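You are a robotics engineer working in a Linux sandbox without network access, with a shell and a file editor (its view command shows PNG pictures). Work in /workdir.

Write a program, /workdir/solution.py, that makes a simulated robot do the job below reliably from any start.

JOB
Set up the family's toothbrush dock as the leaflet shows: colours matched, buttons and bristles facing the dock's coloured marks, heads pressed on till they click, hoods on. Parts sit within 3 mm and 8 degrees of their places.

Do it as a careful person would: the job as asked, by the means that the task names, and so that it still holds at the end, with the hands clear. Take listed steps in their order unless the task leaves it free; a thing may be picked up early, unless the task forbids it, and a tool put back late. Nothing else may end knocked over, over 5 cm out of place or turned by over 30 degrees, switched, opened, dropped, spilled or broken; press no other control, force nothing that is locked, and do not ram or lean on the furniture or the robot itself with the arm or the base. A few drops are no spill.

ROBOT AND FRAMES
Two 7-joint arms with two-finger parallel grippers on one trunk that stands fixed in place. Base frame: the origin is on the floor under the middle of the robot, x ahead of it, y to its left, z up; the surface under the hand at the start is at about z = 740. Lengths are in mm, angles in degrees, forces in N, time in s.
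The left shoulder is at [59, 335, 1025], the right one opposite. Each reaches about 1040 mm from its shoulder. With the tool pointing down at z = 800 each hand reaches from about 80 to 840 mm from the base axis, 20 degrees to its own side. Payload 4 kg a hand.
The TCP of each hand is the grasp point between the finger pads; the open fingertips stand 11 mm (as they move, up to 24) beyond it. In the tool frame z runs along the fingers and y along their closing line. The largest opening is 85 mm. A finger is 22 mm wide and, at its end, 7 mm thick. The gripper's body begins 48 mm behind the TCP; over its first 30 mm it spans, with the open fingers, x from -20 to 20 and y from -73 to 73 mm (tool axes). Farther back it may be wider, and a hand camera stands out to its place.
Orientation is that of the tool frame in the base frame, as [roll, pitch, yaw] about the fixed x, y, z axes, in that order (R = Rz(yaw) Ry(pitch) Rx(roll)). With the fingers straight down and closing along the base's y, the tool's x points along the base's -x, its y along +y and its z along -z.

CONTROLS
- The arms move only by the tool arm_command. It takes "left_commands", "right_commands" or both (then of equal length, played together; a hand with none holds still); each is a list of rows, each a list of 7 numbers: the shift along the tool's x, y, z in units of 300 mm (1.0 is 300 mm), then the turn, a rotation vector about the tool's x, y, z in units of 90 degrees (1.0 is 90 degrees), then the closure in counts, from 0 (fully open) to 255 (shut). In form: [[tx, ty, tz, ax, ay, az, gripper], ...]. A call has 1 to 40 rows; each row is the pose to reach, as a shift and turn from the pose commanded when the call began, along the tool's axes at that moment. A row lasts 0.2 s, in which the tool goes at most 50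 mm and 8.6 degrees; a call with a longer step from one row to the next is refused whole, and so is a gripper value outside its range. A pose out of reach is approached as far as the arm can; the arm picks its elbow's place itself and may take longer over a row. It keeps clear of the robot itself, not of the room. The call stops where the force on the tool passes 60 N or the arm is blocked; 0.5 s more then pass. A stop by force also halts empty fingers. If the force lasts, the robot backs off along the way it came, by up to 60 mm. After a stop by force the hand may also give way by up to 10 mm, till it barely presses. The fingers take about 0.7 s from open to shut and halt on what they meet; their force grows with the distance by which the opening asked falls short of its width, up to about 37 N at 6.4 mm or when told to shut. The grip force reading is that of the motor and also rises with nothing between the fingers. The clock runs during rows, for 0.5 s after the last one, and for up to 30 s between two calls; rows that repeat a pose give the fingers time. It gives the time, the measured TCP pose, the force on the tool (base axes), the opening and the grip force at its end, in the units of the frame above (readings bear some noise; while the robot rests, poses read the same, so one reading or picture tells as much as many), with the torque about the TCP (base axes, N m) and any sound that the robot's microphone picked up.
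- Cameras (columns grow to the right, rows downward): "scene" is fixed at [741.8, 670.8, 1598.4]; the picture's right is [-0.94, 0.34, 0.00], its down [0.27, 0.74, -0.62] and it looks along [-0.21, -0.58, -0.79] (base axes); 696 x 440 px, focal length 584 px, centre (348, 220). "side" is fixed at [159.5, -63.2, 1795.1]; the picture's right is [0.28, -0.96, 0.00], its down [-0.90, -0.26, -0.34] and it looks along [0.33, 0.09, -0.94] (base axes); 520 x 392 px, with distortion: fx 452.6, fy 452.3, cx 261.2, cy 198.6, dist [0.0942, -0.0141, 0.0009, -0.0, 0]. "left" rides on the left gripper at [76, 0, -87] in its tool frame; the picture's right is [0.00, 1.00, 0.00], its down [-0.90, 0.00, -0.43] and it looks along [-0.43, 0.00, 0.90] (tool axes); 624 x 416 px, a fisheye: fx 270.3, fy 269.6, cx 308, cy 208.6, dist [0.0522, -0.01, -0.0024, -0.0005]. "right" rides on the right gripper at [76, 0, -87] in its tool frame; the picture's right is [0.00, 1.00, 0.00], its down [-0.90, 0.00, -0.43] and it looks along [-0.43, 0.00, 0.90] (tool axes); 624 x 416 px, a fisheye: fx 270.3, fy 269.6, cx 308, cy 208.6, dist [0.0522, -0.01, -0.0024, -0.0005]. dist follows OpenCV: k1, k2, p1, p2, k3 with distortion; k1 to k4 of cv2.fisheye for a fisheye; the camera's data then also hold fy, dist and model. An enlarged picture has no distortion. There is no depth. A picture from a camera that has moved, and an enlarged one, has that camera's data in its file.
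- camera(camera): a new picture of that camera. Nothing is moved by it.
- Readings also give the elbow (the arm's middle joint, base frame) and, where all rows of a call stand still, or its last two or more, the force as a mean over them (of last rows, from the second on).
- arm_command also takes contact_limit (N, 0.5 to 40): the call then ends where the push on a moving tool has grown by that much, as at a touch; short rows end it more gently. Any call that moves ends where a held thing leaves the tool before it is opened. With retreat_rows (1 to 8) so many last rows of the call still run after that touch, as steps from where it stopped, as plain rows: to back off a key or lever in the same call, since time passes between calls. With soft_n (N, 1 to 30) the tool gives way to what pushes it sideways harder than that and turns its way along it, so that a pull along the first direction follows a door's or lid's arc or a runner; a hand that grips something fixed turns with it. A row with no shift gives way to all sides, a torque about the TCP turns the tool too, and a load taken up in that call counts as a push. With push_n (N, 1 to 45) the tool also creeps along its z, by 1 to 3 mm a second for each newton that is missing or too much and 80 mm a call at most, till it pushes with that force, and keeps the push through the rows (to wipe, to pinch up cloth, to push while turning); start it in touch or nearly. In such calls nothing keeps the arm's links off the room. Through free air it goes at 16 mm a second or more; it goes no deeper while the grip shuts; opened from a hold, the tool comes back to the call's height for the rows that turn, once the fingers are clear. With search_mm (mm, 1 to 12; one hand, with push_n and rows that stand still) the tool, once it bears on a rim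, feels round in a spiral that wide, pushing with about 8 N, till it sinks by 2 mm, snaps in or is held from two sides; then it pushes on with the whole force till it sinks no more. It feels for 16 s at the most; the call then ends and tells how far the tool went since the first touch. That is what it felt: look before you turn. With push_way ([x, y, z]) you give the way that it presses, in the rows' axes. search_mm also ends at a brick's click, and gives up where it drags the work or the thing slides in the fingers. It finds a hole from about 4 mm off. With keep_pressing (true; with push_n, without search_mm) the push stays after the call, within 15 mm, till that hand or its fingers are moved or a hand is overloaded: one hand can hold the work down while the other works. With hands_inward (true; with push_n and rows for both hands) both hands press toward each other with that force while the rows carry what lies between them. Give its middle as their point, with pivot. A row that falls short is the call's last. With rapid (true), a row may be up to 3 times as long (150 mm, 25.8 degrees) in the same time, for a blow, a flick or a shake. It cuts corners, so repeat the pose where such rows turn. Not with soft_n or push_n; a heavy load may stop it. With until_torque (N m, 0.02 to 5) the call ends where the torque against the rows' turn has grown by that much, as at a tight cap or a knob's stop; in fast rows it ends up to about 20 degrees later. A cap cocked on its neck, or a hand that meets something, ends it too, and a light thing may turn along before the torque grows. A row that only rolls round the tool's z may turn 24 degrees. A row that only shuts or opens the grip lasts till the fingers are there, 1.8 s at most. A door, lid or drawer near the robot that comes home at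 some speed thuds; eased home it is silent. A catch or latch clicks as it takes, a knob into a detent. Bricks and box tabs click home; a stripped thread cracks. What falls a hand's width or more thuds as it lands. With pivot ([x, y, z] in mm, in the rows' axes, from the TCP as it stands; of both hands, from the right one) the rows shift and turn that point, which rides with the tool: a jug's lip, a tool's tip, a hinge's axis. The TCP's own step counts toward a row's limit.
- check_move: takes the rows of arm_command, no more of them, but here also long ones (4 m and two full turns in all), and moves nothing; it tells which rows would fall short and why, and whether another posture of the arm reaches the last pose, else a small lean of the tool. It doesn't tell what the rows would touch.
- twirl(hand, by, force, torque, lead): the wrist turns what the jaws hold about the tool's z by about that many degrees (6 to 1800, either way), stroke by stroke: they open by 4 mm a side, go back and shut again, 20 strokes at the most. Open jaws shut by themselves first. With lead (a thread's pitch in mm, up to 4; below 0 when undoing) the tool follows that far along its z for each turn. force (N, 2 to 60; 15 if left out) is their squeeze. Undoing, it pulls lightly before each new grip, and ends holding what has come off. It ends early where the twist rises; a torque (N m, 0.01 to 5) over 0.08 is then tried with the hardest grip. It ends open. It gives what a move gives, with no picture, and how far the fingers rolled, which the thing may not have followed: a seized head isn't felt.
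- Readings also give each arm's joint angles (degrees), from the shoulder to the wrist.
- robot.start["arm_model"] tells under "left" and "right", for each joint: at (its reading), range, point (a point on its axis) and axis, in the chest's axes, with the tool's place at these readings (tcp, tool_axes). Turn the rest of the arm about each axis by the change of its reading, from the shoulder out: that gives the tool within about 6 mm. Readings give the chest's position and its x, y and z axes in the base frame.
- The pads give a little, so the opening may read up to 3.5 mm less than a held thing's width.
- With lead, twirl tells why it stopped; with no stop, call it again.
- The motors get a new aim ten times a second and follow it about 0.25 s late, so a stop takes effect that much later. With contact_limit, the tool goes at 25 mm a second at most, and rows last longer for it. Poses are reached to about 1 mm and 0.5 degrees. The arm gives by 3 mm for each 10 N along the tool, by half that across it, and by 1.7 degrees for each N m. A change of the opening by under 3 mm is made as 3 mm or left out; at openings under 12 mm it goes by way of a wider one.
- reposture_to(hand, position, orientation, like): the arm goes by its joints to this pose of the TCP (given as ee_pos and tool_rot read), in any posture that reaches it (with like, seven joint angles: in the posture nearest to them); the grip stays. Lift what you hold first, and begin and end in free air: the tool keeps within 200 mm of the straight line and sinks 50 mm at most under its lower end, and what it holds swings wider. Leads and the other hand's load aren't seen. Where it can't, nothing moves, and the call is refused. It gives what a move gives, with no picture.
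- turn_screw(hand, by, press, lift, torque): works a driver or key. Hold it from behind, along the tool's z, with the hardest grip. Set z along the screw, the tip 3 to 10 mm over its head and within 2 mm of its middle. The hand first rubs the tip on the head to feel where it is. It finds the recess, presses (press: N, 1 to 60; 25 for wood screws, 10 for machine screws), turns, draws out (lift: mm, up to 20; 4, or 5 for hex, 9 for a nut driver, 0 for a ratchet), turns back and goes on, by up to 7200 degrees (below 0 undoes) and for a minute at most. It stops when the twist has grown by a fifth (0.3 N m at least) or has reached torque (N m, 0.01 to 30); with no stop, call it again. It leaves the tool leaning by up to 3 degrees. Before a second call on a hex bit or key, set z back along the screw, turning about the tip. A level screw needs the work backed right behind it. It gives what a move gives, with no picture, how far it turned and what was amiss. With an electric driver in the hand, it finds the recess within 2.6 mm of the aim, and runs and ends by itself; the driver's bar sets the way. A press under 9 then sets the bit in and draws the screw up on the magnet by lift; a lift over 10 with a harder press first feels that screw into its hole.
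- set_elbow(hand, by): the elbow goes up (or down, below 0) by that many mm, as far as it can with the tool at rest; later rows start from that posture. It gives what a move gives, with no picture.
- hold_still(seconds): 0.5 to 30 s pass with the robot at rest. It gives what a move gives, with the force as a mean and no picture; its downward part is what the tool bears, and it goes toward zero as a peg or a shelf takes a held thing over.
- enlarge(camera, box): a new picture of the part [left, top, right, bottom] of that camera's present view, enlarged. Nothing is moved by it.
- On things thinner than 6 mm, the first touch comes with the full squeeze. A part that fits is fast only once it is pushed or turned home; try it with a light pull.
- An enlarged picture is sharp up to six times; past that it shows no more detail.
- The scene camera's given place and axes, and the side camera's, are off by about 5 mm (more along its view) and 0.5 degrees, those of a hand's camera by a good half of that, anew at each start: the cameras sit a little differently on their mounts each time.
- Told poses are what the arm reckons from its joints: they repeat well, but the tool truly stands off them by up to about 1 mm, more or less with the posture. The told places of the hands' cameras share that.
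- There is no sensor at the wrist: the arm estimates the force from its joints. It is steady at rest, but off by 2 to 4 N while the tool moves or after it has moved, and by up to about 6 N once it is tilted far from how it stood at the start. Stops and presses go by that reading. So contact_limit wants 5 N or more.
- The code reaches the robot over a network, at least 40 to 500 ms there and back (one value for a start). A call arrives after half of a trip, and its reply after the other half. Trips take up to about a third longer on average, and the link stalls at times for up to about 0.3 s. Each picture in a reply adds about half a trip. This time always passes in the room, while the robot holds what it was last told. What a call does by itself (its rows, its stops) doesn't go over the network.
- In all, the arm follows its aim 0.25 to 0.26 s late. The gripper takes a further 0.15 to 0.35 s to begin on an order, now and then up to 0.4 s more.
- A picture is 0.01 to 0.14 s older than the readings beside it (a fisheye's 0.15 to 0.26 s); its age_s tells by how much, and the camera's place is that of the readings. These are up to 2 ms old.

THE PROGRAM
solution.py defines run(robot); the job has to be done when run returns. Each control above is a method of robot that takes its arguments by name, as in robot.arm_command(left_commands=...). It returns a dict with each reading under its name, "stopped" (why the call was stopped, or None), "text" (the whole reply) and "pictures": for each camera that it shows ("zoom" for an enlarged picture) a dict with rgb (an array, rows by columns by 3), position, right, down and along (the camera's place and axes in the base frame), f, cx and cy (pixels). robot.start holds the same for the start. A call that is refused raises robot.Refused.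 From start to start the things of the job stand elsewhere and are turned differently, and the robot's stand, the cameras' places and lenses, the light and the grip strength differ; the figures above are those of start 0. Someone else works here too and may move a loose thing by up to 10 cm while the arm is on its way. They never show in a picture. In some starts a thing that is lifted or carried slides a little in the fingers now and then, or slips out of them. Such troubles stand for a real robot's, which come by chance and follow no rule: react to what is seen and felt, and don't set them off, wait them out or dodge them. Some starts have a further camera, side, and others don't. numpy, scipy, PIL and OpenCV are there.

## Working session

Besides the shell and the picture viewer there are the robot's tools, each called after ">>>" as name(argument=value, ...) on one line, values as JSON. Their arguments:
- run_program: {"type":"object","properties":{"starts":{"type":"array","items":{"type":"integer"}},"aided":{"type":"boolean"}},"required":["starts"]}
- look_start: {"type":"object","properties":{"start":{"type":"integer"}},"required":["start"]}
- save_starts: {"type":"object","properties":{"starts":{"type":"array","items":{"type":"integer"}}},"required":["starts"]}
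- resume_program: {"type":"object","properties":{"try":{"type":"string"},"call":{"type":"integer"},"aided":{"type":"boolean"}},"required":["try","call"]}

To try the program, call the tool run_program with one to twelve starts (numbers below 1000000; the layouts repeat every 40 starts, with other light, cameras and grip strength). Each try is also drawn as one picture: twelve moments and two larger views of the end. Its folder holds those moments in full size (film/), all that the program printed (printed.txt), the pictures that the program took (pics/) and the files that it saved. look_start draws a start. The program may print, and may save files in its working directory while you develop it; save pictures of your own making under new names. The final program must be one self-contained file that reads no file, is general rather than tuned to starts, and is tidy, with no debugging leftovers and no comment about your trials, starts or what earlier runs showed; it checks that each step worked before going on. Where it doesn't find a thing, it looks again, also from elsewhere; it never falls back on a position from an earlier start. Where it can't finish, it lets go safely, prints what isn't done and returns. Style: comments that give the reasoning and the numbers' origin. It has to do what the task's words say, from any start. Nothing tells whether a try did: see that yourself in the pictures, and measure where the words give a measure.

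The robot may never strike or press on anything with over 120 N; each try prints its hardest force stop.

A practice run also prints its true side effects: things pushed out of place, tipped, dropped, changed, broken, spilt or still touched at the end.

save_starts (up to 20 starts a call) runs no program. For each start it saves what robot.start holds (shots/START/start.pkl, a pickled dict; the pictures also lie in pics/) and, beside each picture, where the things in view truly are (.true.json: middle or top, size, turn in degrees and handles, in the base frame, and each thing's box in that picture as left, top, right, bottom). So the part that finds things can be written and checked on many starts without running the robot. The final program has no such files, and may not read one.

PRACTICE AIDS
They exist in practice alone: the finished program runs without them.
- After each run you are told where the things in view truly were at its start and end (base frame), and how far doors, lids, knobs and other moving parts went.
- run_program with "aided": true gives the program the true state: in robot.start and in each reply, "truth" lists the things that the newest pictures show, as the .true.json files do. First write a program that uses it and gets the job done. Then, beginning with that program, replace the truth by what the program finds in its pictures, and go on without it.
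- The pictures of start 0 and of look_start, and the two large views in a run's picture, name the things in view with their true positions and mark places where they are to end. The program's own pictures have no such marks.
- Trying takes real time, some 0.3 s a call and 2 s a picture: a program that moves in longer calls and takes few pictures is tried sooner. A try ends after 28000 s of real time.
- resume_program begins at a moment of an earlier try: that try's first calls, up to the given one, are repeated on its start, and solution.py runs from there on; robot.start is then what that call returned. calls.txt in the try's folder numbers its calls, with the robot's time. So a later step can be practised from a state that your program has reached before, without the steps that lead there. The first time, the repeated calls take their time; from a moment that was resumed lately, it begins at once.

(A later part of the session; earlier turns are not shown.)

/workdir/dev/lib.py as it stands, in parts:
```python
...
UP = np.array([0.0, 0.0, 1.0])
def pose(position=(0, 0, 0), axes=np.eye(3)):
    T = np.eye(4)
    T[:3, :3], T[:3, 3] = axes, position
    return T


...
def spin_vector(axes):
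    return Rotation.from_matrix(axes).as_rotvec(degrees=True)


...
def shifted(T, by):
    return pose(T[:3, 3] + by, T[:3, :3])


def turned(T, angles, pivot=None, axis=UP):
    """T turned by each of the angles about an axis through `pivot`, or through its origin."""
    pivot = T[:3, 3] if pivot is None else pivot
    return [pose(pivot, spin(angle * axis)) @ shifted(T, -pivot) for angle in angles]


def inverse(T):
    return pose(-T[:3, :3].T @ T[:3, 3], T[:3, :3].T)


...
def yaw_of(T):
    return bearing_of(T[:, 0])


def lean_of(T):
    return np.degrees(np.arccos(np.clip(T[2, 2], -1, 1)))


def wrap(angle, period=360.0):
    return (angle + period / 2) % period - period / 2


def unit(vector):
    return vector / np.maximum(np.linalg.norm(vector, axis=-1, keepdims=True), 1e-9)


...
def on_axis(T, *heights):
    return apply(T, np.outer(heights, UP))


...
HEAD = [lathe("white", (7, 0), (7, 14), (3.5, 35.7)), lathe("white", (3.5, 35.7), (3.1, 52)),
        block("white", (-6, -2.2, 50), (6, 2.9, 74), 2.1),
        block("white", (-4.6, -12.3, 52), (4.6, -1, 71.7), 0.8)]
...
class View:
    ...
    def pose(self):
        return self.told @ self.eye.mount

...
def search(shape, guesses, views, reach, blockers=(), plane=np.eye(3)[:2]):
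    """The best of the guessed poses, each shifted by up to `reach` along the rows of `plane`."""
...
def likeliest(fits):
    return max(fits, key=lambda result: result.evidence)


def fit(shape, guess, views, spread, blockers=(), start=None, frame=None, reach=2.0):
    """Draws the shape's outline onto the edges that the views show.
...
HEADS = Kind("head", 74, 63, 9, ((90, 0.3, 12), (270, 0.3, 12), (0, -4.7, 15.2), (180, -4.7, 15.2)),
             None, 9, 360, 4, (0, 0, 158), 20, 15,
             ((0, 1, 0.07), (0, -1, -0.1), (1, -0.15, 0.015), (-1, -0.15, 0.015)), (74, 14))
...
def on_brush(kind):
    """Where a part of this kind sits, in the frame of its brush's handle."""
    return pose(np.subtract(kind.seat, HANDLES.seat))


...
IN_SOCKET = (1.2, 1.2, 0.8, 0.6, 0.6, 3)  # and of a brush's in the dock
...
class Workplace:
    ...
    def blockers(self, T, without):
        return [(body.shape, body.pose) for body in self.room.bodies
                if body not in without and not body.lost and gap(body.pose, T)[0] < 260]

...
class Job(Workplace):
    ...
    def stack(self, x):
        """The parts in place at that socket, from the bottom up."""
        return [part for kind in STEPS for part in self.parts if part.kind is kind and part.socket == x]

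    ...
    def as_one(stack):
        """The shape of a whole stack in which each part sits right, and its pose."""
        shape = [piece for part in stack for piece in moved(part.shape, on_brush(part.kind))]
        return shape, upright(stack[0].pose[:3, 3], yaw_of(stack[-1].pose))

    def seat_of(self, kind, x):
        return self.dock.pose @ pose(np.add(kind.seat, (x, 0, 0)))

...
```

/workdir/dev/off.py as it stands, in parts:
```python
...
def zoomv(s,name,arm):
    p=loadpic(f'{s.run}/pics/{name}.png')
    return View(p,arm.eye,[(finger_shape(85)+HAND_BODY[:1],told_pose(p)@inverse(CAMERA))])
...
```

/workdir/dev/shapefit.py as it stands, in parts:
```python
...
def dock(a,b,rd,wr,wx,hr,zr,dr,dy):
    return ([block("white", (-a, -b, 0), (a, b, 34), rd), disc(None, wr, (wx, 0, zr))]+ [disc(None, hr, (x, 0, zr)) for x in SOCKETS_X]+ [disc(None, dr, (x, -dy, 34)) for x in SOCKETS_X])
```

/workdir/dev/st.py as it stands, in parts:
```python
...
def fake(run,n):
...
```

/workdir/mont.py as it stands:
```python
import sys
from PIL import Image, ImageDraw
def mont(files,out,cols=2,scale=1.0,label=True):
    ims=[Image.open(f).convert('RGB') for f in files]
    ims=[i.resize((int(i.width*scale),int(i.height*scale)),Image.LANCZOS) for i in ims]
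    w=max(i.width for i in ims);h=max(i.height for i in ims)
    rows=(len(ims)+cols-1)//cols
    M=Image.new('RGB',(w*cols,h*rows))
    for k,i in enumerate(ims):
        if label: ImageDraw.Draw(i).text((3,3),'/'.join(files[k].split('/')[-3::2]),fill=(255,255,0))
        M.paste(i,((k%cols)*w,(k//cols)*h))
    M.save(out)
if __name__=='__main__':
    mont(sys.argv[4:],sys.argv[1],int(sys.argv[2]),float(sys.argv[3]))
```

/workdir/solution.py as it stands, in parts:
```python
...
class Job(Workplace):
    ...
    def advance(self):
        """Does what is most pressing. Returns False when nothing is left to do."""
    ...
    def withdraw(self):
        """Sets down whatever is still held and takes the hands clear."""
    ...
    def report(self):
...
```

View /tmp/m.png

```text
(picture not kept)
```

```bash
cd /workdir && cat dev/src/20_vision.py
```

```text
# ---------------------------------------------------------------------------------------------
# Pictures, and fitting a shape's outline to their edges
# ---------------------------------------------------------------------------------------------

# A paint's tint is (log red/green, log blue/green) less the table's, which takes out both the
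# exposure and the camera's colour cast.
TINTS = {"white": (0.19, -0.22), "wood": (0.37, -0.52), "purple": (0.33, 0.18), "teal": (-0.6, -0.2),
         "pink": (0.6, -0.04), "yellow": (0.35, -0.95), "red": (1.15, -0.15)}


def tint_of(rgb):
    light = np.log(np.asarray(rgb, np.float32) + 4)
    return np.stack([light[..., 0] - light[..., 1], light[..., 2] - light[..., 1]], axis=-1)


def sample(image, pixels):
    """The image at any array of (column, row) places; 0 outside it."""
    flat = np.float32(pixels).reshape(-1, 2)
    padded = np.vstack([flat, np.zeros((-len(flat) % 1024, 2), np.float32)]).reshape(-1, 1024, 2)
    values = cv2.remap(image, padded, None, cv2.INTER_LINEAR).reshape((-1,) + image.shape[2:])
    return values[:len(flat)].reshape(np.shape(pixels)[:-1] + image.shape[2:])


def told_pose(picture):
    axes = np.array([picture["right"], picture["down"], picture["along"]]).T
    return pose(picture["position"], Rotation.from_matrix(axes).as_matrix())


class Eye:
    """What is learnt about one hand camera in the course of the job."""

    def __init__(self):
        self.mount = np.eye(4)  # the true camera in the frame of the told one
        self.table_tint = np.zeros(2)


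class View:
    """One picture. `blockers` are (shape, pose) pairs that may hide things: the fingers, say."""

    def __init__(self, picture, eye, blockers=()):
        self.rgb, self.eye, self.blockers = np.asarray(picture["rgb"]), eye, list(blockers)
        self.told = told_pose(picture)
        self.focal = np.array([picture["f"], picture.get("fy", picture["f"])])
        self.centre = np.array([picture["cx"], picture["cy"]]) - 0.5
        self.bend = picture["dist"] if picture.get("model") == "fisheye" else None
        self.memo = {}

    @property
    def pose(self):
        return self.told @ self.eye.mount

    @property
    def tool(self):
        return self.told @ inverse(CAMERA)

    def screened(self, blockers):
        """The same picture with more things that hide parts of it."""
        view = copy.copy(self)
        view.blockers = self.blockers + blockers
        view.memo = {key: value for key, value in self.memo.items() if key != "open"}
        return view

    def pixels(self, points, camera=None):
        seen = apply(inverse(self.pose if camera is None else camera), points)
        if self.bend is None:
            return seen[..., :2] / np.maximum(seen[..., 2:], 1.0) * self.focal + self.centre
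        off = np.maximum(np.linalg.norm(seen[..., :2], axis=-1, keepdims=True), 1e-9)
        angle = np.minimum(np.arctan2(off, seen[..., 2:]), 1.6)
        bent = angle * np.polyval([*self.bend[::-1], 1.0], angle ** 2)
        return seen[..., :2] / off * bent * self.focal + self.centre

    def covers(self, pixels, border=3):
        return ((pixels > border) & (pixels < np.array(self.rgb.shape[1::-1]) - 1 - border)).all(-1)

    def scale(self, point):
        """Pixels to the millimetre at that point."""
        return self.focal[0] / np.linalg.norm(point - self.pose[:3, 3])

    def hidden(self, points, blockers=()):
        result = np.zeros(len(points), bool)
        for shape, T in [*self.blockers, *blockers]:
            back = inverse(T)
            eye, local = apply(back, self.pose[:3, 3]), apply(back, points)
            for piece in solids(shape):
                result |= piece.entry(eye, local, 0.5) < 1
        return result

    def paint_at(self, paint, points, blockers):
        """How much of that paint shows at the points; None if over half of them are out of sight."""
        pixels = self.pixels(points)
        seen = (sample(self.open_pixels(), pixels) > 0.99) & ~self.hidden(points, blockers)
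        return sample(self.likeness(paint), pixels[seen]).mean() if seen.mean() > 0.5 else None

    def smooth(self, blur):
        return cv2.GaussianBlur(np.float32(self.rgb), (0, 0), blur)

    def slopes(self, blur):
        """Gradients across and down of each channel, in units of the picture's own grain."""
        key = "slopes", round(blur * 2)
        if key not in self.memo:
            image = np.sqrt(self.smooth(key[1] / 2) + 20)  # evens out light and shade
            both = [cv2.Sobel(image, cv2.CV_32F, *way) / 8 for way in ((1, 0), (0, 1))]
            grain = np.median(np.linalg.norm(np.dstack(both)[::4, ::4], axis=2)) + 0.02 / blur
            self.memo[key] = [g / grain for g in both]
        return self.memo[key]

    def likeness(self, paint):
        """How much each pixel looks like that paint, or like the "table", from 0 to 1."""
        if paint not in self.memo:
            image = self.smooth(np.clip(self.focal[0] / 700, 0.6, 2.5))
            tint = tint_of(image) - np.float32(self.eye.table_tint)
            if paint == "table":
                like = np.exp(-0.5 * (tint ** 2).sum(-1) / 0.1 ** 2)
            else:
                # Blur mixes a small thing with the table, so any tint on the way to the paint counts.
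                full = np.linalg.norm(TINTS[paint])
                along = np.maximum(tint @ np.float32(unit(np.array(TINTS[paint]))), 0)
                aside = ((tint ** 2).sum(-1) - along ** 2) / (0.035 + 0.18 * along) ** 2
                like = np.interp(along / full, (0.15, 0.6, 1.5, 2.1), (0, 1, 1, 0)) * np.exp(-0.5 * aside)
            self.memo[paint] = np.float32(like * np.clip(image.max(-1) / 15 - 1, 0, 1))  # black has no tint
        return self.memo[paint]

    def shade(self):
        """Log brightness in green against the surroundings."""
        if "shade" not in self.memo:
            green = np.ascontiguousarray(self.rgb[..., 1])
            self.memo["shade"] = np.log((green + np.float32(4)) / (cv2.medianBlur(green, 61) + np.float32(4)))
        return self.memo["shade"]

    def open_pixels(self):
        """1 where the picture shows the room, 0 on the fingers and at a fisheye's dim rim."""
        if "open" not in self.memo:
            mask = np.zeros(self.rgb.shape[:2], np.uint8)
            radius = 1.1 * self.focal[0] if self.bend is not None else 2000
            cv2.circle(mask, np.int32(self.centre), int(radius), 1, -1)
            for shape, T in self.blockers:
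                for piece in solids(shape):
                    corners = np.int32(np.clip(self.pixels(apply(T, piece.skin)), -3000, 3000))
                    cv2.fillConvexPoly(mask, cv2.convexHull(corners), 0)
            self.memo["open"] = np.float32(cv2.erode(mask, np.ones((9, 9), np.uint8)))
        return self.memo["open"]


class Outline:
    """The points of a shape's outline that a view shows, with their outward normals there."""

    def __init__(self, shape, T, view, blockers=(), count=260):
        seen_from = inverse(view.pose) @ T
        eye = inverse(seen_from)[:3, 3]
        loops = []
        for piece in shape:
            corners = apply(seen_from, piece.corners)
            shows = piece.facing is None or piece.facing @ unit(eye - piece.corners.mean(0)) > 0.12
            if shows and corners[:, 2].min() > 5:
                flat = np.float32(corners[:, :2] / corners[:, 2:])
                order = cv2.convexHull(flat, returnPoints=False)[:, 0]
                order = np.append(order, order[0])
                run = np.append(0, np.cumsum(np.linalg.norm(np.diff(flat[order], axis=0), axis=1)))
                loops.append((piece, piece.corners[order], run))
        length = min(sum(run[-1] for *_, run in loops), 2000 / view.focal[0])  # what a picture holds
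        spacing = max(length / count, 1.5 / view.focal[0])
        points, ways, paints = [np.zeros((0, 3))], [np.zeros((0, 3))], []
        for piece, corners, run in loops:
            at = np.arange(spacing / 2, run[-1], spacing)
            side = np.searchsorted(run, at) - 1
            way = corners[side + 1] - corners[side]
            on = corners[side] + way * ((at - run[side]) / np.diff(run)[side])[:, None]
            # A point shows no edge if another piece hides it, or if one of its own paint lies next
            # behind it. Marks lie on the first piece.
            keep, nearest = np.ones(len(on), bool), np.full(len(on), np.inf)
            for other in solids(shape)[piece.facing is not None:]:
                if other is not piece:
                    share = other.entry(eye, on, -0.05)
                    keep = np.where(share < nearest, (share > 0.999) & (other.paint != piece.paint), keep)
                    nearest = np.minimum(share, nearest)
            points.append(on[keep])
            ways.append(unit(way[keep]))
            paints += [piece.paint] * keep.sum()
        points, ways = np.vstack(points), np.vstack(ways)
        pixels = view.pixels(apply(T, points))
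        along = unit(view.pixels(apply(T, points + 0.1 * ways)) - pixels)
        keep = view.covers(pixels) & ~view.hidden(apply(T, points), blockers)
        self.points, self.pixels = points[keep], pixels[keep]
        self.normals = np.stack([along[keep, 1], -along[keep, 0]], axis=1)
        self.paints = np.array(paints, object)[keep]
        self.scale = view.scale(apply(T, self.points.mean(0)) if keep.any() else T[:3, 3])
        self.pitch = spacing * view.focal[0] / self.scale  # mm from one point to the next

    def edges(self, view, reach):
        """For each point: how far out (pixels) the best edge within `reach` lies, and its merit."""
        steps = np.linspace(-reach, reach, 25)
        places = self.pixels[:, None] + steps[:, None] * self.normals[:, None]
        dx, dy = (sample(g, places) for g in view.slopes(np.clip(reach / 6, 1, 4)))
        nx, ny = self.normals[:, 0, None, None], self.normals[:, 1, None, None]
        across, along = (np.linalg.norm(g, axis=2) for g in (dx * nx + dy * ny, dy * nx - dx * ny))
        before, here, after = across[:, :-2], across[:, 1:-1], across[:, 2:]
        strength = np.maximum(here - 1.5 * along[:, 1:-1] - 1, 0) * (here > before) * (here >= after)
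        merit = strength / (strength + 3)
        best = np.argmax(np.sqrt(strength) * merit * np.exp(-(steps[1:-1] / reach) ** 2), axis=1)
        a, b, c, merit = (v[np.arange(len(best)), best] for v in (before, here, after, merit))
        between_steps = np.clip(0.5 * (c - a) / np.maximum(2 * b - a - c, 1e-6), -0.5, 0.5)
        return steps[best + 1] + between_steps * (steps[1] - steps[0]), merit

    def scores(self, view, shifts, coarse):
        """The merit of this outline for each row of pixel shifts, from edges and from paint."""
        places = self.pixels + shifts
        blur = np.clip(0.7 * coarse * self.scale, 1, 6)
        dx, dy = (sample(g, places) for g in view.slopes(blur))
        nx, ny = self.normals[:, :1], self.normals[:, 1:]
        across, along = (np.linalg.norm(g, axis=2) for g in (dx * nx + dy * ny, dy * nx - dx * ny))
        strength = np.maximum(across - 1.5 * along - 1, 0)
        total = strength / (strength + 8)
        for paint in set(self.paints) & set(TINTS):
            mine = self.paints == paint
            step = self.normals[mine] * 1.5 * blur
            inner, outer = (sample(view.likeness(paint), places[:, mine] + s) for s in (-step, step))
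            total[:, mine] += 0.5 * (inner - outer)
        return total.sum(axis=1)


def nudge(change):
    return pose(change[:3], spin(change[3:]))


def search(shape, guesses, views, reach, blockers=(), plane=np.eye(3)[:2]):
    """The best of the guessed poses, each shifted by up to `reach` along the rows of `plane`."""
    step = max(reach / 20, 0.4)
    grid = np.array(list(itertools.product(np.arange(-reach, reach + step / 2, step), repeat=len(plane))))
    best_score, best = -np.inf, None
    for T in guesses:
        score = -1e-6 * np.abs(grid).sum(axis=1)  # where nothing shows, the guess stands
        for view in views:
            line = Outline(shape, T, view, blockers, count=120)
            if len(line.points):
                points = apply(T, line.points)
                rates = np.array([view.pixels(points + way) - line.pixels for way in plane])
                merits = line.scores(view, np.einsum("ga,anp->gnp", grid, rates), step)
                score += line.pitch * (merits - 0.15 * len(points))  # 0.15 a point comes by chance
        if score.max() > best_score:
            best_score, best = score.max(), shifted(T, grid[score.argmax()] @ plane)
    return best


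class Fit(collections.namedtuple("Fit", "pose support length")):
    """`support` is the share of the outline's visible `length` that lies on edges."""

    @property
    def evidence(self):
        """For comparing poses that show more or less of a thing. A wrong pose has a support near 0.4."""
        return self.length * (self.support - 0.4)


def likeliest(fits):
    return max(fits, key=lambda result: result.evidence)


def fit(shape, guess, views, spread, blockers=(), start=None, frame=None, reach=2.0):
    """Draws the shape's outline onto the edges that the views show.

    The pose is expected within `spread` (three shifts, three turns) of `guess`, along and about the
    axes of `frame`. The fit begins at `start`, with edges up to `reach` away.
    """
    frame = guess if frame is None else frame
    local, spread, change = inverse(frame) @ guess, np.array(spread, float), np.zeros(6)
    if start is not None:
        first = inverse(frame) @ start @ inverse(local)
        change[:] = [*first[:3, 3], *spin_vector(first[:3, :3])]

    def placed(values):
        return frame @ nudge(values) @ local

    for band in reach, 0.7 * reach, 0.5 * reach, 0.8, 0.6, 0.5:
        rates, misses, weights, limits, length = [], [], [], [], 0.0
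        for view in views:
            line = Outline(shape, placed(change), view, blockers)
            if len(line.points) < 12:
                continue
            window = max(band * line.scale, 2.5)
            miss, merit = line.edges(view, window)
            moves = [view.pixels(apply(placed(change + 0.01 * way), line.points)) - line.pixels
                     for way in np.eye(6)]
            rates.append(np.einsum("knp,np->nk", np.array(moves), line.normals) / 0.01)
            misses.append(miss)
            # Neighbouring points err alike, so a view counts as 25 readings good to 0.1 mm.
            weights.append(merit * 25 / len(miss) / max(0.1 * line.scale, 0.4) ** 2)
            limits.append(np.stack([np.full(len(miss), window), merit], axis=1))
            length += line.pitch * len(miss)
        if not rates:
            return Fit(placed(change), 0.0, 0.0)
        rates, misses, weights = np.vstack(rates), np.hstack(misses), np.hstack(weights)
        window, merit = np.vstack(limits).T
        step = np.zeros(6)
        for tight in 1.5, 1.0, 0.7, 0.6:
            trust = weights * np.maximum(1 - ((misses - rates @ step) / (tight * window)) ** 2, 0) ** 2
            step = np.linalg.solve(rates.T @ (rates * trust[:, None]) + np.diag(spread ** -2),
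                                   rates.T @ (trust * misses) - change / spread ** 2)
        change += step
    return Fit(placed(change), np.mean((np.abs(misses - rates @ step) < 0.6 * window) & (merit > 0.4)), length)


def solve_mount(guess, doubt, views):
    """The dock's pose and a camera's mount from views of the dock with the hand turned several ways.
    The dock is expected within `doubt` of `guess`, or of that turned round. None if too few views show it."""
    choices = []
    for T in turned(guess, (0, 180)):
        fits = [fit(DOCK, search(DOCK, turned(T, (-2, 0, 2)), [view], 16), [view], (9, 9, 9, 2, 2, 3), reach=5)
                for view in views]
        choices.append((T, [(view, result.pose) for view, result in zip(views, fits) if result.support > 0.75]))
    guess, sightings = max(choices, key=lambda choice: len(choice[1]))
    if len(sightings) < (1 if doubt < 2 else 2):
        return None
    corners = grid_of((-160, -50, 50, 160), (-35, 35), [34])
    # The dock stands flat on the table, and a mount is worst along the view. In each posture the
    # tool also stands off its told pose in another way, by up to 1 mm.
    spreads = np.array([(doubt, doubt, 0.3, 0.1, 0.1, doubt / 3), (3, 3, 5, 0.35, 0.35, 0.35)]
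                       + [(0.7, 0.7, 0.7, 0.1, 0.1, 0.1)] * len(sightings))

    def misses(change):
        dock, mount, *postures = map(nudge, change.reshape(-1, 6))
        off = [(view.pixels(apply(guess @ dock, corners), view.told @ mount @ posture) - view.pixels(apply(T, corners)))
               / view.scale(T[:3, 3]) for (view, T), posture in zip(sightings, postures)]
        return np.append(np.ravel(off) / 0.15, change / spreads.ravel())  # a corner is seen to about 0.15 mm

    change = optimize.least_squares(misses, np.zeros(spreads.size)).x
    return guess @ nudge(change[:6]), nudge(change[6:12])


def panel_yaw(colour, T, view, blockers):
    """The yaw of the handle at T from its white panel, or None if the view doesn't show it."""
    turns = np.arange(0, 360, 3.0)
    outward = np.array([spin([0, 0, a]) @ FRONT for a in turns])

    def painted(heights):
        points = apply(T, 13.7 * outward[:, None] + np.outer(heights, UP)).reshape(-1, 3)
        like = sample(view.likeness(colour), view.pixels(points))
        return np.where(view.hidden(points, blockers), 0.5, like).reshape(len(turns), -1).mean(axis=1)

    # A highlight runs the whole length of the body, while the panel has paint above and below it.
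    bare = painted([55, 60, 65, 115, 119]) - painted([73, 79, 84, 90, 94, 107])
    towards = unit((apply(inverse(T), view.pose[:3, 3]) * (1, 1, 0)))
    score = ndimage.uniform_filter1d(bare * (outward @ towards > 0.2), 13, mode="wrap")  # 39 degrees wide
    return turns[score.argmax()] if score.max() > 0.35 else None


def looks_hollow(view, middle):
    """Whether the hood round this upright pose has its open end up."""
    inside, rim = (sample(view.smooth(1), view.pixels(apply(middle, grid_of(range(-5, 6, 2), ys, [14])))).sum(-1)
                   for ys in (range(-6, 7, 2), (-9, 9)))
    # Its inside is a fifth as bright as its rim; a shadow on a flat top leaves two thirds.
    return np.percentile(inside, 25) < 0.45 * np.median(rim)


def carve(views, paint, place, reach):
    """The largest lump of points near a place that have that paint in every view that shows them."""
    line = np.arange(-reach, reach, 2.0)
    points = np.stack(np.meshgrid(place[0] + line, place[1] + line, np.arange(TABLE_Z + 1, place[2] + 45, 2)), -1)
    shown, painted = (np.array([sample(image_of(view), view.pixels(points)) > least for view in views])
                      for image_of, least in ((View.open_pixels, 0.99), (lambda view: view.likeness(paint), 0.35)))
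    labels, count = ndimage.label((shown.sum(axis=0) > 1) & (painted | ~shown).all(axis=0))
    return points[labels == (np.bincount(labels[labels > 0]).argmax() if count else -1)]
```

```bash
cd /workdir && cat > dev/hook40.py <<'E'
def _HOOK(job):
    for _ in range(80):
        try:
            if not job.advance(): break
        except Setback as e:
            print(e)
            if "won't go on" in str(e): break
    job.withdraw(); job.report()
E
python3 build.py dev/debug.py dev/hook40.py; cat build.py; cat dev/fl.py
```

```text
"""build.py [debug files...] [stateNNNN.pkl to resume from]"""
import sys,glob
src=''.join(open(f).read() for f in sorted(glob.glob('/workdir/dev/src/*.py')))
extra=''.join('\n\n'+(f'_RESUME = {open(f,"rb").read()!r}\n' if f.endswith('.pkl') else open(f).read()) for f in sys.argv[1:])
open('/workdir/solution.py','w').write(src.rstrip('\n')+'\n'+extra)
open('/workdir/dev/lib.py','w').write(src)
"""load the fits of a run"""
from dbg import *
import os
def load(run):
    run=glob.glob(f'/workdir/runs/{run}*')[0] if not os.path.isdir(run) else run
    pics={}
    for j in glob.glob(run+'/pics/*.json'):
        if 'true' in j: continue
        p=json.load(open(j)); pics[tuple(np.round(list(p['position'])+[p['f'],p['cx'],p['cy']],2))]=j.replace('.json','.png')
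    mk=lambda s:[Piece(*p) for p in s]
    out=[None]; f=open(run+'/fits.pkl','rb')
    while True:
        try: out.append(pickle.load(f))
        except EOFError: break
    def get(i):
        d=dict(out[i]); d['shape']=mk(d['shape']); d['blockers']=[(mk(s),T) for s,T in d['blockers']]; vs=[]
        for v in d['views']:
            e=Eye(); e.mount=v['mount']; e.table_tint=v['tint']
            vs.append(View(loadpic(pics[tuple(np.round(v['n'],2))]),e,[(mk(s),T) for s,T in v['blockers']]))
        d['views']=vs; return d
    get.raw=out
    return get
```

>>> run_program(starts=[687], aided=true)

```text
start 687: the program ran to its end; ended at 1423 s after 673 calls; force stops 0; side effects: none; picture: runs/046_start687/film.png
truly, at the start (base frame, mm): toothbrush dock middle [794.0, -66.0, 757.0], turned -106.0 degrees; rinsing beaker middle [655.0, -57.0, 780.0], turned -161.0 degrees; teal toothbrush handle middle [817.0, 194.0, 825.0], turned -40.0 degrees; teal collar ring middle [598.0, 52.0, 744.0], turned 134.0 degrees; bristle hood middle [780.0, -270.0, 754.0], turned -146.0 degrees; pink toothbrush handle middle [606.0, 315.0, 825.0], turned -127.0 degrees; pink collar ring middle [692.0, 269.0, 744.0], turned 133.0 degrees; bristle hood middle [680.0, 114.0, 754.0], turned -156.0 degrees; yellow toothbrush handle middle [674.0, 164.0, 825.0], turned -70.0 degrees; yellow collar ring middle [729.0, 340.0, 744.0], turned 65.0 degrees; bristle hood middle [589.0, -376.0, 754.0], turned -70.0 degrees; red toothbrush handle middle [516.0, 136.0, 825.0], turned -87.0 degrees; red collar ring middle [574.0, -198.0, 744.0], turned 26.0 degrees; bristle hood middle [567.0, 156.0, 754.0], turned 152.0 degrees; toothbrush head middle [657.0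, -310.0, 793.0], turned -94.0 degrees; toothbrush head middle [653.0, -360.0, 793.0], turned -94.0 degrees
truly, at the end (base frame, mm): toothbrush dock middle [794.0, -66.0, 757.0], turned -106.0 degrees; rinsing beaker middle [761.0, -179.0, 802.0], turned -161.0 degrees; teal toothbrush handle middle [831.0, 64.0, 833.0], turned -105.0 degrees; teal collar ring middle [831.0, 64.0, 893.0], turned -167.0 degrees; bristle hood middle [794.0, -49.0, 961.0], turned -107.0 degrees; pink toothbrush handle middle [814.0, 6.0, 833.0], turned -107.0 degrees; pink collar ring middle [815.0, 7.0, 893.0], turned 56.0 degrees; bristle hood middle [810.0, 7.0, 961.0], turned -105.0 degrees; yellow toothbrush handle middle [798.0, -51.0, 833.0], turned -105.0 degrees; yellow collar ring middle [798.0, -51.0, 893.0], turned -10.0 degrees; bristle hood middle [826.0, 66.0, 961.0], turned 75.0 degrees; red toothbrush handle middle [782.0, -109.0, 833.0], turned -105.0 degrees; red collar ring middle [782.0, -109.0, 893.0], turned 85.0 degrees; bristle hood middle [777.0, -108.0, 961.0], turned 76.0 degrees; toothbrush head middle [779.0, -108.0, 935.0], turned -105.0 degrees; toothbrush head middle [795.0, -50.0, 935.0], turned -106.0 degrees
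The dock is set up.
```

```bash
cd /workdir && python3 build.py && ./sm 046_start687; grep -A6 "^CHECK head" runs/046_start687/log.txt | cut -c1-170 | head -60; ls runs/045_start687/pics/471*; cat runs/045_start687/pics/471_zoom.json; ls runs | wc -l; ls runs/*/fits.pkl | wc -l; df -h /workdir | tail -1
```

```text
== 046_start687
 SETDOWN (599 -0 740 y-75 l0) #369
!! SLID head by [-0.8 -1. 2.5] tool [ 1.1 -0.4 -2.5] t2 #498
 SETDOWN (599 -0 740 y165 l0) #547
END calls 673
END calls 673 real 1581
CHECK head -75.0 call 354
      #356 r look_from (668.2 -11.1 1057.4 az75 t45) e[-0.1 -0.4 -0.2] w85.2 F[ 1.8  1.8 -0.1] J[  5  39 -12  67 -38  58  78]
    fit141 see_on_seat (814.0 6.5 750.1 y-75.8 l0.0)>(814.7 6.4 750.8 y-75.4 l0.5) s=0.80 e=64
    fit142 see_on_seat (812.9 6.2 899.8 y-105.8 l0.0)>(813.0 6.4 900.9 y-105.4 l1.2) s=0.91 e=98
    fit143 see_on_seat (813.5 6.4 899.6 y-105.8 l0.0)>(813.4 6.4 900.2 y-105.5 l1.1) s=0.93 e=103
   off 1.2 (-0.8 -2.2 1.9 y0.3 l0.0)
FILL head -135.0 call 357 real 778
--
CHECK head -135.0 call 419
      #421 l look_from (661.2 45.5 1059.1 az-15 t30) e[ 0.1 -0.4 -0. ] w84.8 F[-2.4 -0.4  0.1] J[ 10  33 -34  72  34  54 -34]
    fit154 see_on_seat (831.1 64.4 749.9 y59.2 l0.0)>(830.9 64.1 750.2 y60.3 l0.1) s=0.94 e=111
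    fit155 see_on_seat (830.4 64.0 899.2 y-105.8 l0.0)>(830.3 64.2 899.5 y-105.3 l0.4) s=0.89 e=95
    fit156 see_on_seat (830.6 64.2 899.0 y-105.8 l0.0)>(830.5 64.2 899.2 y-105.4 l0.3) s=0.90 e=96
   off 0.3 (-1.1 -1.3 0.5 y0.5 l0.0)
FILL head -15.0 call 422 real 946
--
CHECK head -15.0 call 458
      #460 r look_from (644.2 -96.4 1059.4 az75 t30) e[ 0.3  0.3 -0.1] w85.2 F[ 1.6 -0.3 -0.7] J[ 13  34   9  64 -35  73  76]
    fit162 see_on_seat (797.1 -51.6 750.5 y-75.8 l0.0)>(797.0 -51.7 751.0 y-75.6 l0.2) s=0.89 e=106
    fit163 see_on_seat (796.2 -51.5 900.0 y-105.8 l0.0)>(796.2 -51.3 901.0 y-106.2 l1.2) s=0.88 e=97
    fit164 see_on_seat (796.8 -51.3 899.2 y-105.8 l0.0)>(796.7 -51.2 900.1 y-106.2 l1.1) s=0.89 e=98
   off 0.9 (-0.8 -2.7 1.9 y-0.4 l0.0)
FILL head 45.0 call 461 real 1041
--
CHECK head 45.0 call 501
      #503 r look_from (627.5 -153.5 1058.2 az75 t30) e[ 0.1  0.3 -0.2] w84.8 F[-0.3 -0.7 -0.3] J[  8  31   8  70 -34  73  82]
    fit170 see_on_seat (781.5 -109.4 750.2 y59.2 l0.0)>(780.2 -109.8 750.5 y60.3 l0.5) s=0.91 e=109
    fit171 see_on_seat (780.8 -109.0 899.5 y-105.8 l0.0)>(780.8 -109.4 900.1 y-104.8 l2.1) s=0.79 e=78
    fit172 see_on_seat (781.4 -109.2 899.9 y-105.8 l0.0)>(781.2 -109.3 899.1 y-97.7 l1.6) s=0.56 e=33
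   off 0.5 (-0.7 -1.7 1.0 y1.0 l0.0)
FILL hood -75.0 call 504 real 1184
runs/045_start687/pics/471_zoom.json
runs/045_start687/pics/471_zoom.png
{"position": [682.8, 40.5, 1172.5], "right": [-0.2564, -0.9665, 0.0053], "down": [-0.9633, 0.2551, -0.0831], "along": [0.079, -0.0264, -0.9965], "f": 1135.5, "cx": 628.0, "cy": 883.1, "age_s": 0.202}114
69
/dev/vda        252G  9.2G   72G  12% /
```

```bash
cd /workdir && cat > dev/t_yaw.py <<'E'
from off import *
s=fake('046_start687',419); s.run='/workdir/runs/045_start687'
head=[p for p in s.stack(-135.0) if p.kind is HEADS][0]; stack=s.stack(-135.0); below=stack[:-1]
print(yaw_of(s.dock.pose))
for n in 471,479,487,496:
  for arm in s.arms:
    view=zoomv(s,f'{n}_zoom',arm)
    seat=s.seat_of(HEADS,-135.0)
    shape, base = s.as_one(below); bl=s.blockers(base,below)
    seen = fit(shape, search(shape, [base], [view], 6, bl), [view], IN_SOCKET, bl)
    seat = pose((seen.pose @ on_brush(HEADS))[:3, 3], seat[:3, :3]); bl=s.blockers(seat,[head]); play=.3
    g=(search(HEAD, turned(seat,np.arange(-48,49,6)), [view], 2*play, bl), search(HEAD,[shifted(seat,10*UP)],[view],12,bl,plane=UP[None]))
    out=[]
    for T in g:
        r=fit(HEAD,T,[view],(play,play,1,1,1,4),bl); out.append(f'{wrap(yaw_of(T)-yaw_of(seat)):.0f}>{wrap(yaw_of(r.pose)-yaw_of(seat)):.1f} z{r.pose[2,3]-seat[2,3]:.1f} s{r.support:.2f} e{r.evidence:.0f}')
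    print(n,arm.side,f'base s{seen.support:.2f} lean{lean_of(seen.pose):.1f}',(seen.pose[:3,3]-base[:3,3]).round(1),out)
    print('    ',[f'{a}>{wrap(yaw_of(r.pose)-yaw_of(seat)):.0f} e{r.evidence:.0f}' for a in range(-24,25,6) for r in [fit(HEAD,search(HEAD,turned(seat,[a]),[view],.6,bl),[view],(play,play,1,1,1,4),bl)]])
E
cd dev && python3 t_yaw.py; sed -n 440,480p ../runs/045_start687/calls.txt | awk '{printf "%s:%s ", $1,$4}'
```

```text
-105.78081200724873
471 right base s0.92 lean0.5 [ 1.1 -1.5  0.8] ['6>17.6 z2.6 s0.59 e36', '0>17.5 z3.1 s0.59 e36']
     ['-24>-16 e23', '-18>-15 e21', '-12>1 e77', '-6>1 e77', '0>18 e36', '6>18 e36', '12>18 e37', '18>27 e27', '24>28 e4']
471 left base s0.93 lean0.5 [ 0.1 -0.1  0.6] ['6>17.7 z2.6 s0.58 e34', '0>10.5 z3.1 s0.60 e38']
     ['-24>-16 e24', '-18>-15 e24', '-12>-11 e25', '-6>1 e88', '0>11 e39', '6>18 e34', '12>18 e35', '18>28 e19', '24>32 e11']
479 right base s0.92 lean0.5 [ 1.8 -0.9  0.8] ['6>17.4 z2.4 s0.62 e41', '0>10.9 z3.0 s0.60 e38']
     ['-24>-16 e23', '-18>1 e87', '-12>1 e87', '-6>8 e37', '0>18 e34', '6>17 e41', '12>18 e40', '18>27 e29', '24>33 e20']
479 left base s0.92 lean0.4 [0.4 0.3 0.4] ['12>18.6 z4.0 s0.58 e34', '0>10.9 z2.8 s0.60 e37']
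     ['-24>-16 e25', '-18>-15 e23', '-12>1 e89', '-6>1 e92', '0>9 e39', '6>18 e41', '12>19 e34', '18>28 e23', '24>33 e18']
487 right base s0.92 lean0.5 [ 1.6 -0.8  0.8] ['6>17.3 z2.4 s0.62 e40', '0>17.2 z2.8 s0.61 e39']
     ['-24>-15 e22', '-18>-15 e23', '-12>1 e85', '-6>7 e34', '0>11 e39', '6>17 e40', '12>18 e40', '18>24 e5', '24>33 e20']
487 left base s0.94 lean0.4 [0.4 0.4 0.5] ['0>0.8 z3.1 s0.87 e87', '0>11.0 z2.8 s0.62 e41']
     ['-24>-15 e22', '-18>-15 e25', '-12>-11 e22', '-6>1 e91', '0>1 e87', '6>18 e40', '12>18 e39', '18>28 e22', '24>33 e22']
496 right base s0.96 lean0.5 [ 1.6 -0.7  0.7] ['6>17.1 z2.4 s0.64 e43', '0>17.0 z2.8 s0.63 e42']
     ['-24>-15 e27', '-18>-15 e23', '-12>1 e85', '-6>9 e37', '0>9 e40', '6>17 e43', '12>17 e41', '18>28 e30', '24>33 e22']
496 left base s0.95 lean0.3 [0.2 0.4 0.4] ['0>0.8 z3.0 s0.86 e85', '0>11.3 z2.7 s0.62 e40']
     ['-24>-15 e27', '-18>-15 e23', '-12>1 e86', '-6>1 e89', '0>1 e85', '6>17 e41', '12>18 e38', '18>28 e24', '24>33 e23']
440:check_move 441:set_elbow 442:check_move 443:check_move 444:arm_command 445:enlarge 446:arm_command 447:set_elbow 448:check_move 449:set_elbow 450:check_move 451:check_move 452:check_move 453:arm_command 454:enlarge 455:arm_command 456:arm_command 457:enlarge 458:arm_command 459:arm_command 460:check_move 461:arm_command 462:arm_command 463:enlarge 464:arm_command 465:enlarge 466:enlarge 467:check_move 468:arm_command 469:arm_command 470:arm_command 471:arm_command 472:arm_command 473:arm_command 474:arm_command 475:arm_command 476:arm_command 477:arm_command 478:arm_command 479:arm_command 480:arm_command 
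```

```bash
cd /workdir && sed -n 480,545p runs/045_start687/calls.txt | awk '{printf "%s:%s:%s ", $1,$2,$4}' | sed 's/arm_command/arm/g; s/check_move/chk/g'; echo; cat > dev/t_yaw2.py <<'E'
from off import *
s=fake('046_start687',419); s.run='/workdir/runs/045_start687'
head=[p for p in s.stack(-135.0) if p.kind is HEADS][0]; stack=s.stack(-135.0); below=stack[:-1]
for n in 471,487,728,730:
    arm=s.arms[1]
    view=zoomv(s,f'{n}_zoom',arm)
    seat=s.seat_of(HEADS,-135.0)
    shape, base = s.as_one(below); bl=s.blockers(base,below)
    seen = fit(shape, search(shape, [base], [view], 6, bl), [view], IN_SOCKET, bl)
    seat = pose((seen.pose @ on_brush(HEADS))[:3, 3], seat[:3, :3]); bl=s.blockers(seat,[head]); play=.3
    r=likeliest(fit(HEAD,search(HEAD,turned(seat,[a]),[view],.6,bl),[view],(play,play,1,1,1,4),bl) for a in range(-24,25,6))
    print(n,'elev',round(np.degrees(np.arcsin(unit(view.pose[:3,3]-on_axis(seat,40)[0])[2]))),'base',spin_vector(seen.pose[:3,:3]@base[:3,:3].T).round(1),'head',(inverse(seat)@r.pose)[:3,3].round(1),spin_vector((inverse(seat)@r.pose)[:3,:3]).round(1),r.support,r.evidence)
E
cd dev && python3 t_yaw2.py; cd ..; python3 mont.py /tmp/m.png 3 0.68 runs/045_start687/pics/{471,728,730}_zoom.png
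```

```text
480:998.2:arm 481:999.5:arm 482:1001.0:arm 483:1003.0:arm 484:1005.0:arm 485:1005.6:chk 486:1008.7:arm 487:1009.2:enlarge 488:1010.1:chk 489:1010.6:chk 490:1015.1:arm 491:1015.6:enlarge 492:1018.4:arm 493:1020.8:arm 494:1021.1:enlarge 495:1023.8:arm 496:1025.6:arm 497:1026.2:chk 498:1034.0:arm 499:1034.4:enlarge 500:1037.3:arm 501:1037.8:enlarge 502:1038.5:enlarge 503:1039.6:chk 504:1042.9:arm 505:1044.4:arm 506:1046.9:arm 507:1048.4:arm 508:1049.8:arm 509:1051.1:arm 510:1052.4:arm 511:1053.7:arm 512:1055.0:arm 513:1056.3:arm 514:1057.6:arm 515:1058.9:arm 516:1060.3:arm 517:1062.0:arm 518:1063.5:arm 519:1065.0:arm 520:1066.6:arm 521:1068.2:arm 522:1069.7:arm 523:1071.3:arm 524:1072.8:arm 525:1074.8:arm 526:1077.0:arm 527:1079.0:arm 528:1079.6:chk 529:1082.8:arm 530:1083.2:enlarge 531:1090.1:arm 532:1091.3:set_elbow 533:1091.7:chk 534:1092.2:chk 535:1096.9:arm 536:1097.4:enlarge 537:1098.9:chk 538:1101.2:arm 539:1101.7:enlarge 540:1105.0:arm 541:1107.2:arm 542:1107.6:enlarge 543:1110.2:arm 544:1111.5:arm 545:1111.9:chk 
471 elev 58 base [-0.1 -0.5  0. ] head [0.1 0.3 4.4] [ 3.7 -0.1  1. ] 0.8742138364779874 88.29700013847712
487 elev 58 base [-0.  -0.4 -0. ] head [0.1 0.3 4.4] [ 3.7 -0.1  0.9] 0.89375 90.9452068308681
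728 elev 50 base [-0.1 -0.6  0.3] head [0.2 0.2 4.9] [ 4.3 -0.2  0.8] 0.8396946564885496 83.62963029588848
730 elev 50 base [-0.3 -0.4 -0.4] head [0.1 0.3 2.8] [ 2.5 -0.5  1. ] 0.7706422018348624 61.75197359549133
```

View /tmp/m.png

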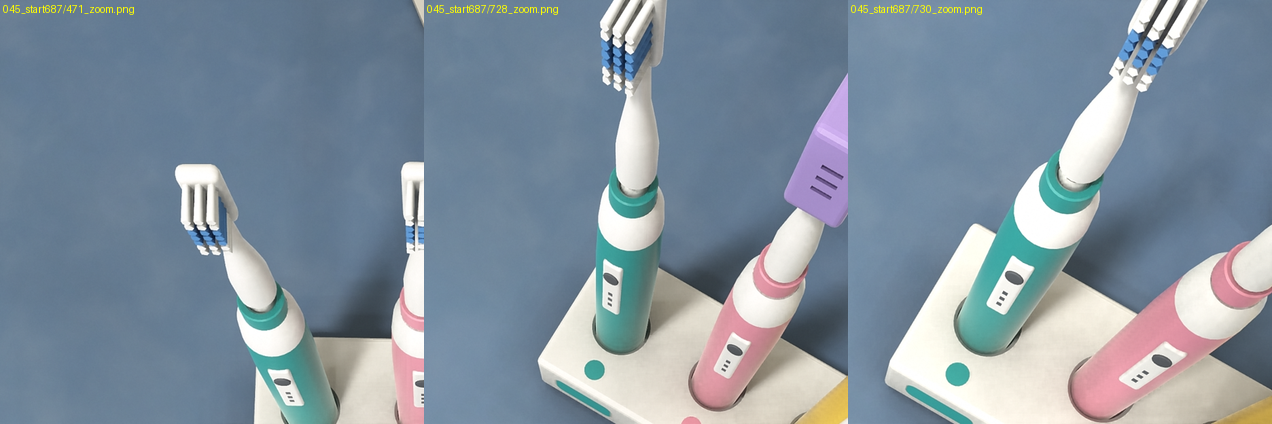

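```bash
cd /workdir && python3 - <<'E'
import glob
calls=[l.split() for l in open('runs/045_start687/calls.txt') if l[0].isdigit()]
pics=sorted(int(f.split('/')[-1].split('_')[0]) for f in glob.glob('runs/045_start687/pics/*.png') if not f.split('/')[-1].startswith('000'))
pc=[c for c in calls if c[3] in('enlarge','camera')]
m=dict(zip(pics,[int(c[0]) for c in pc])); print(len(pics),len(pc),{k:m[k] for k in (441,444,471,479,487,496,505)})
print(' '.join(f"{c[0]}:{c[1]}:{c[3][:3]}" for c in calls[m[444]-1:m[479]]))
E
awk '/^FILL head -135.0 call 3[89]/,/^CHECK head -135/' runs/046_start687/log.txt | cut -c1-150 | tail -32; grep -n "^FILL head" runs/046_start687/log.txt
```

```text
403 403 {441: 392, 444: 395, 471: 421, 479: 429, 487: 437, 496: 445, 505: 454}
395:849.5:enl 396:853.2:arm 397:854.7:arm 398:857.3:arm 399:858.8:arm 400:860.1:arm 401:861.5:arm 402:862.8:arm 403:864.1:arm 404:865.4:arm 405:866.8:arm 406:868.1:arm 407:869.5:arm 408:870.9:arm 409:872.2:arm 410:873.9:arm 411:875.4:arm 412:876.9:arm 413:878.6:arm 414:880.1:arm 415:881.6:arm 416:883.6:arm 417:885.7:arm 418:887.7:arm 419:888.3:che 420:891.4:arm 421:892.0:enl 422:897.1:arm 423:898.4:set 424:898.8:che 425:900.1:set 426:900.5:che 427:901.1:che 428:905.9:arm 429:906.3:enl
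382:FILL head -75.0 call 304 real 644
386:FILL head -75.0 call 308 real 650
390:FILL head -75.0 call 311 real 654
394:FILL head -75.0 call 315 real 669
439:FILL head -135.0 call 357 real 778
443:FILL head -135.0 call 361 real 793
461:FILL head -135.0 call 378 real 833
511:FILL head -15.0 call 422 real 946
556:FILL head 45.0 call 461 real 1041
```

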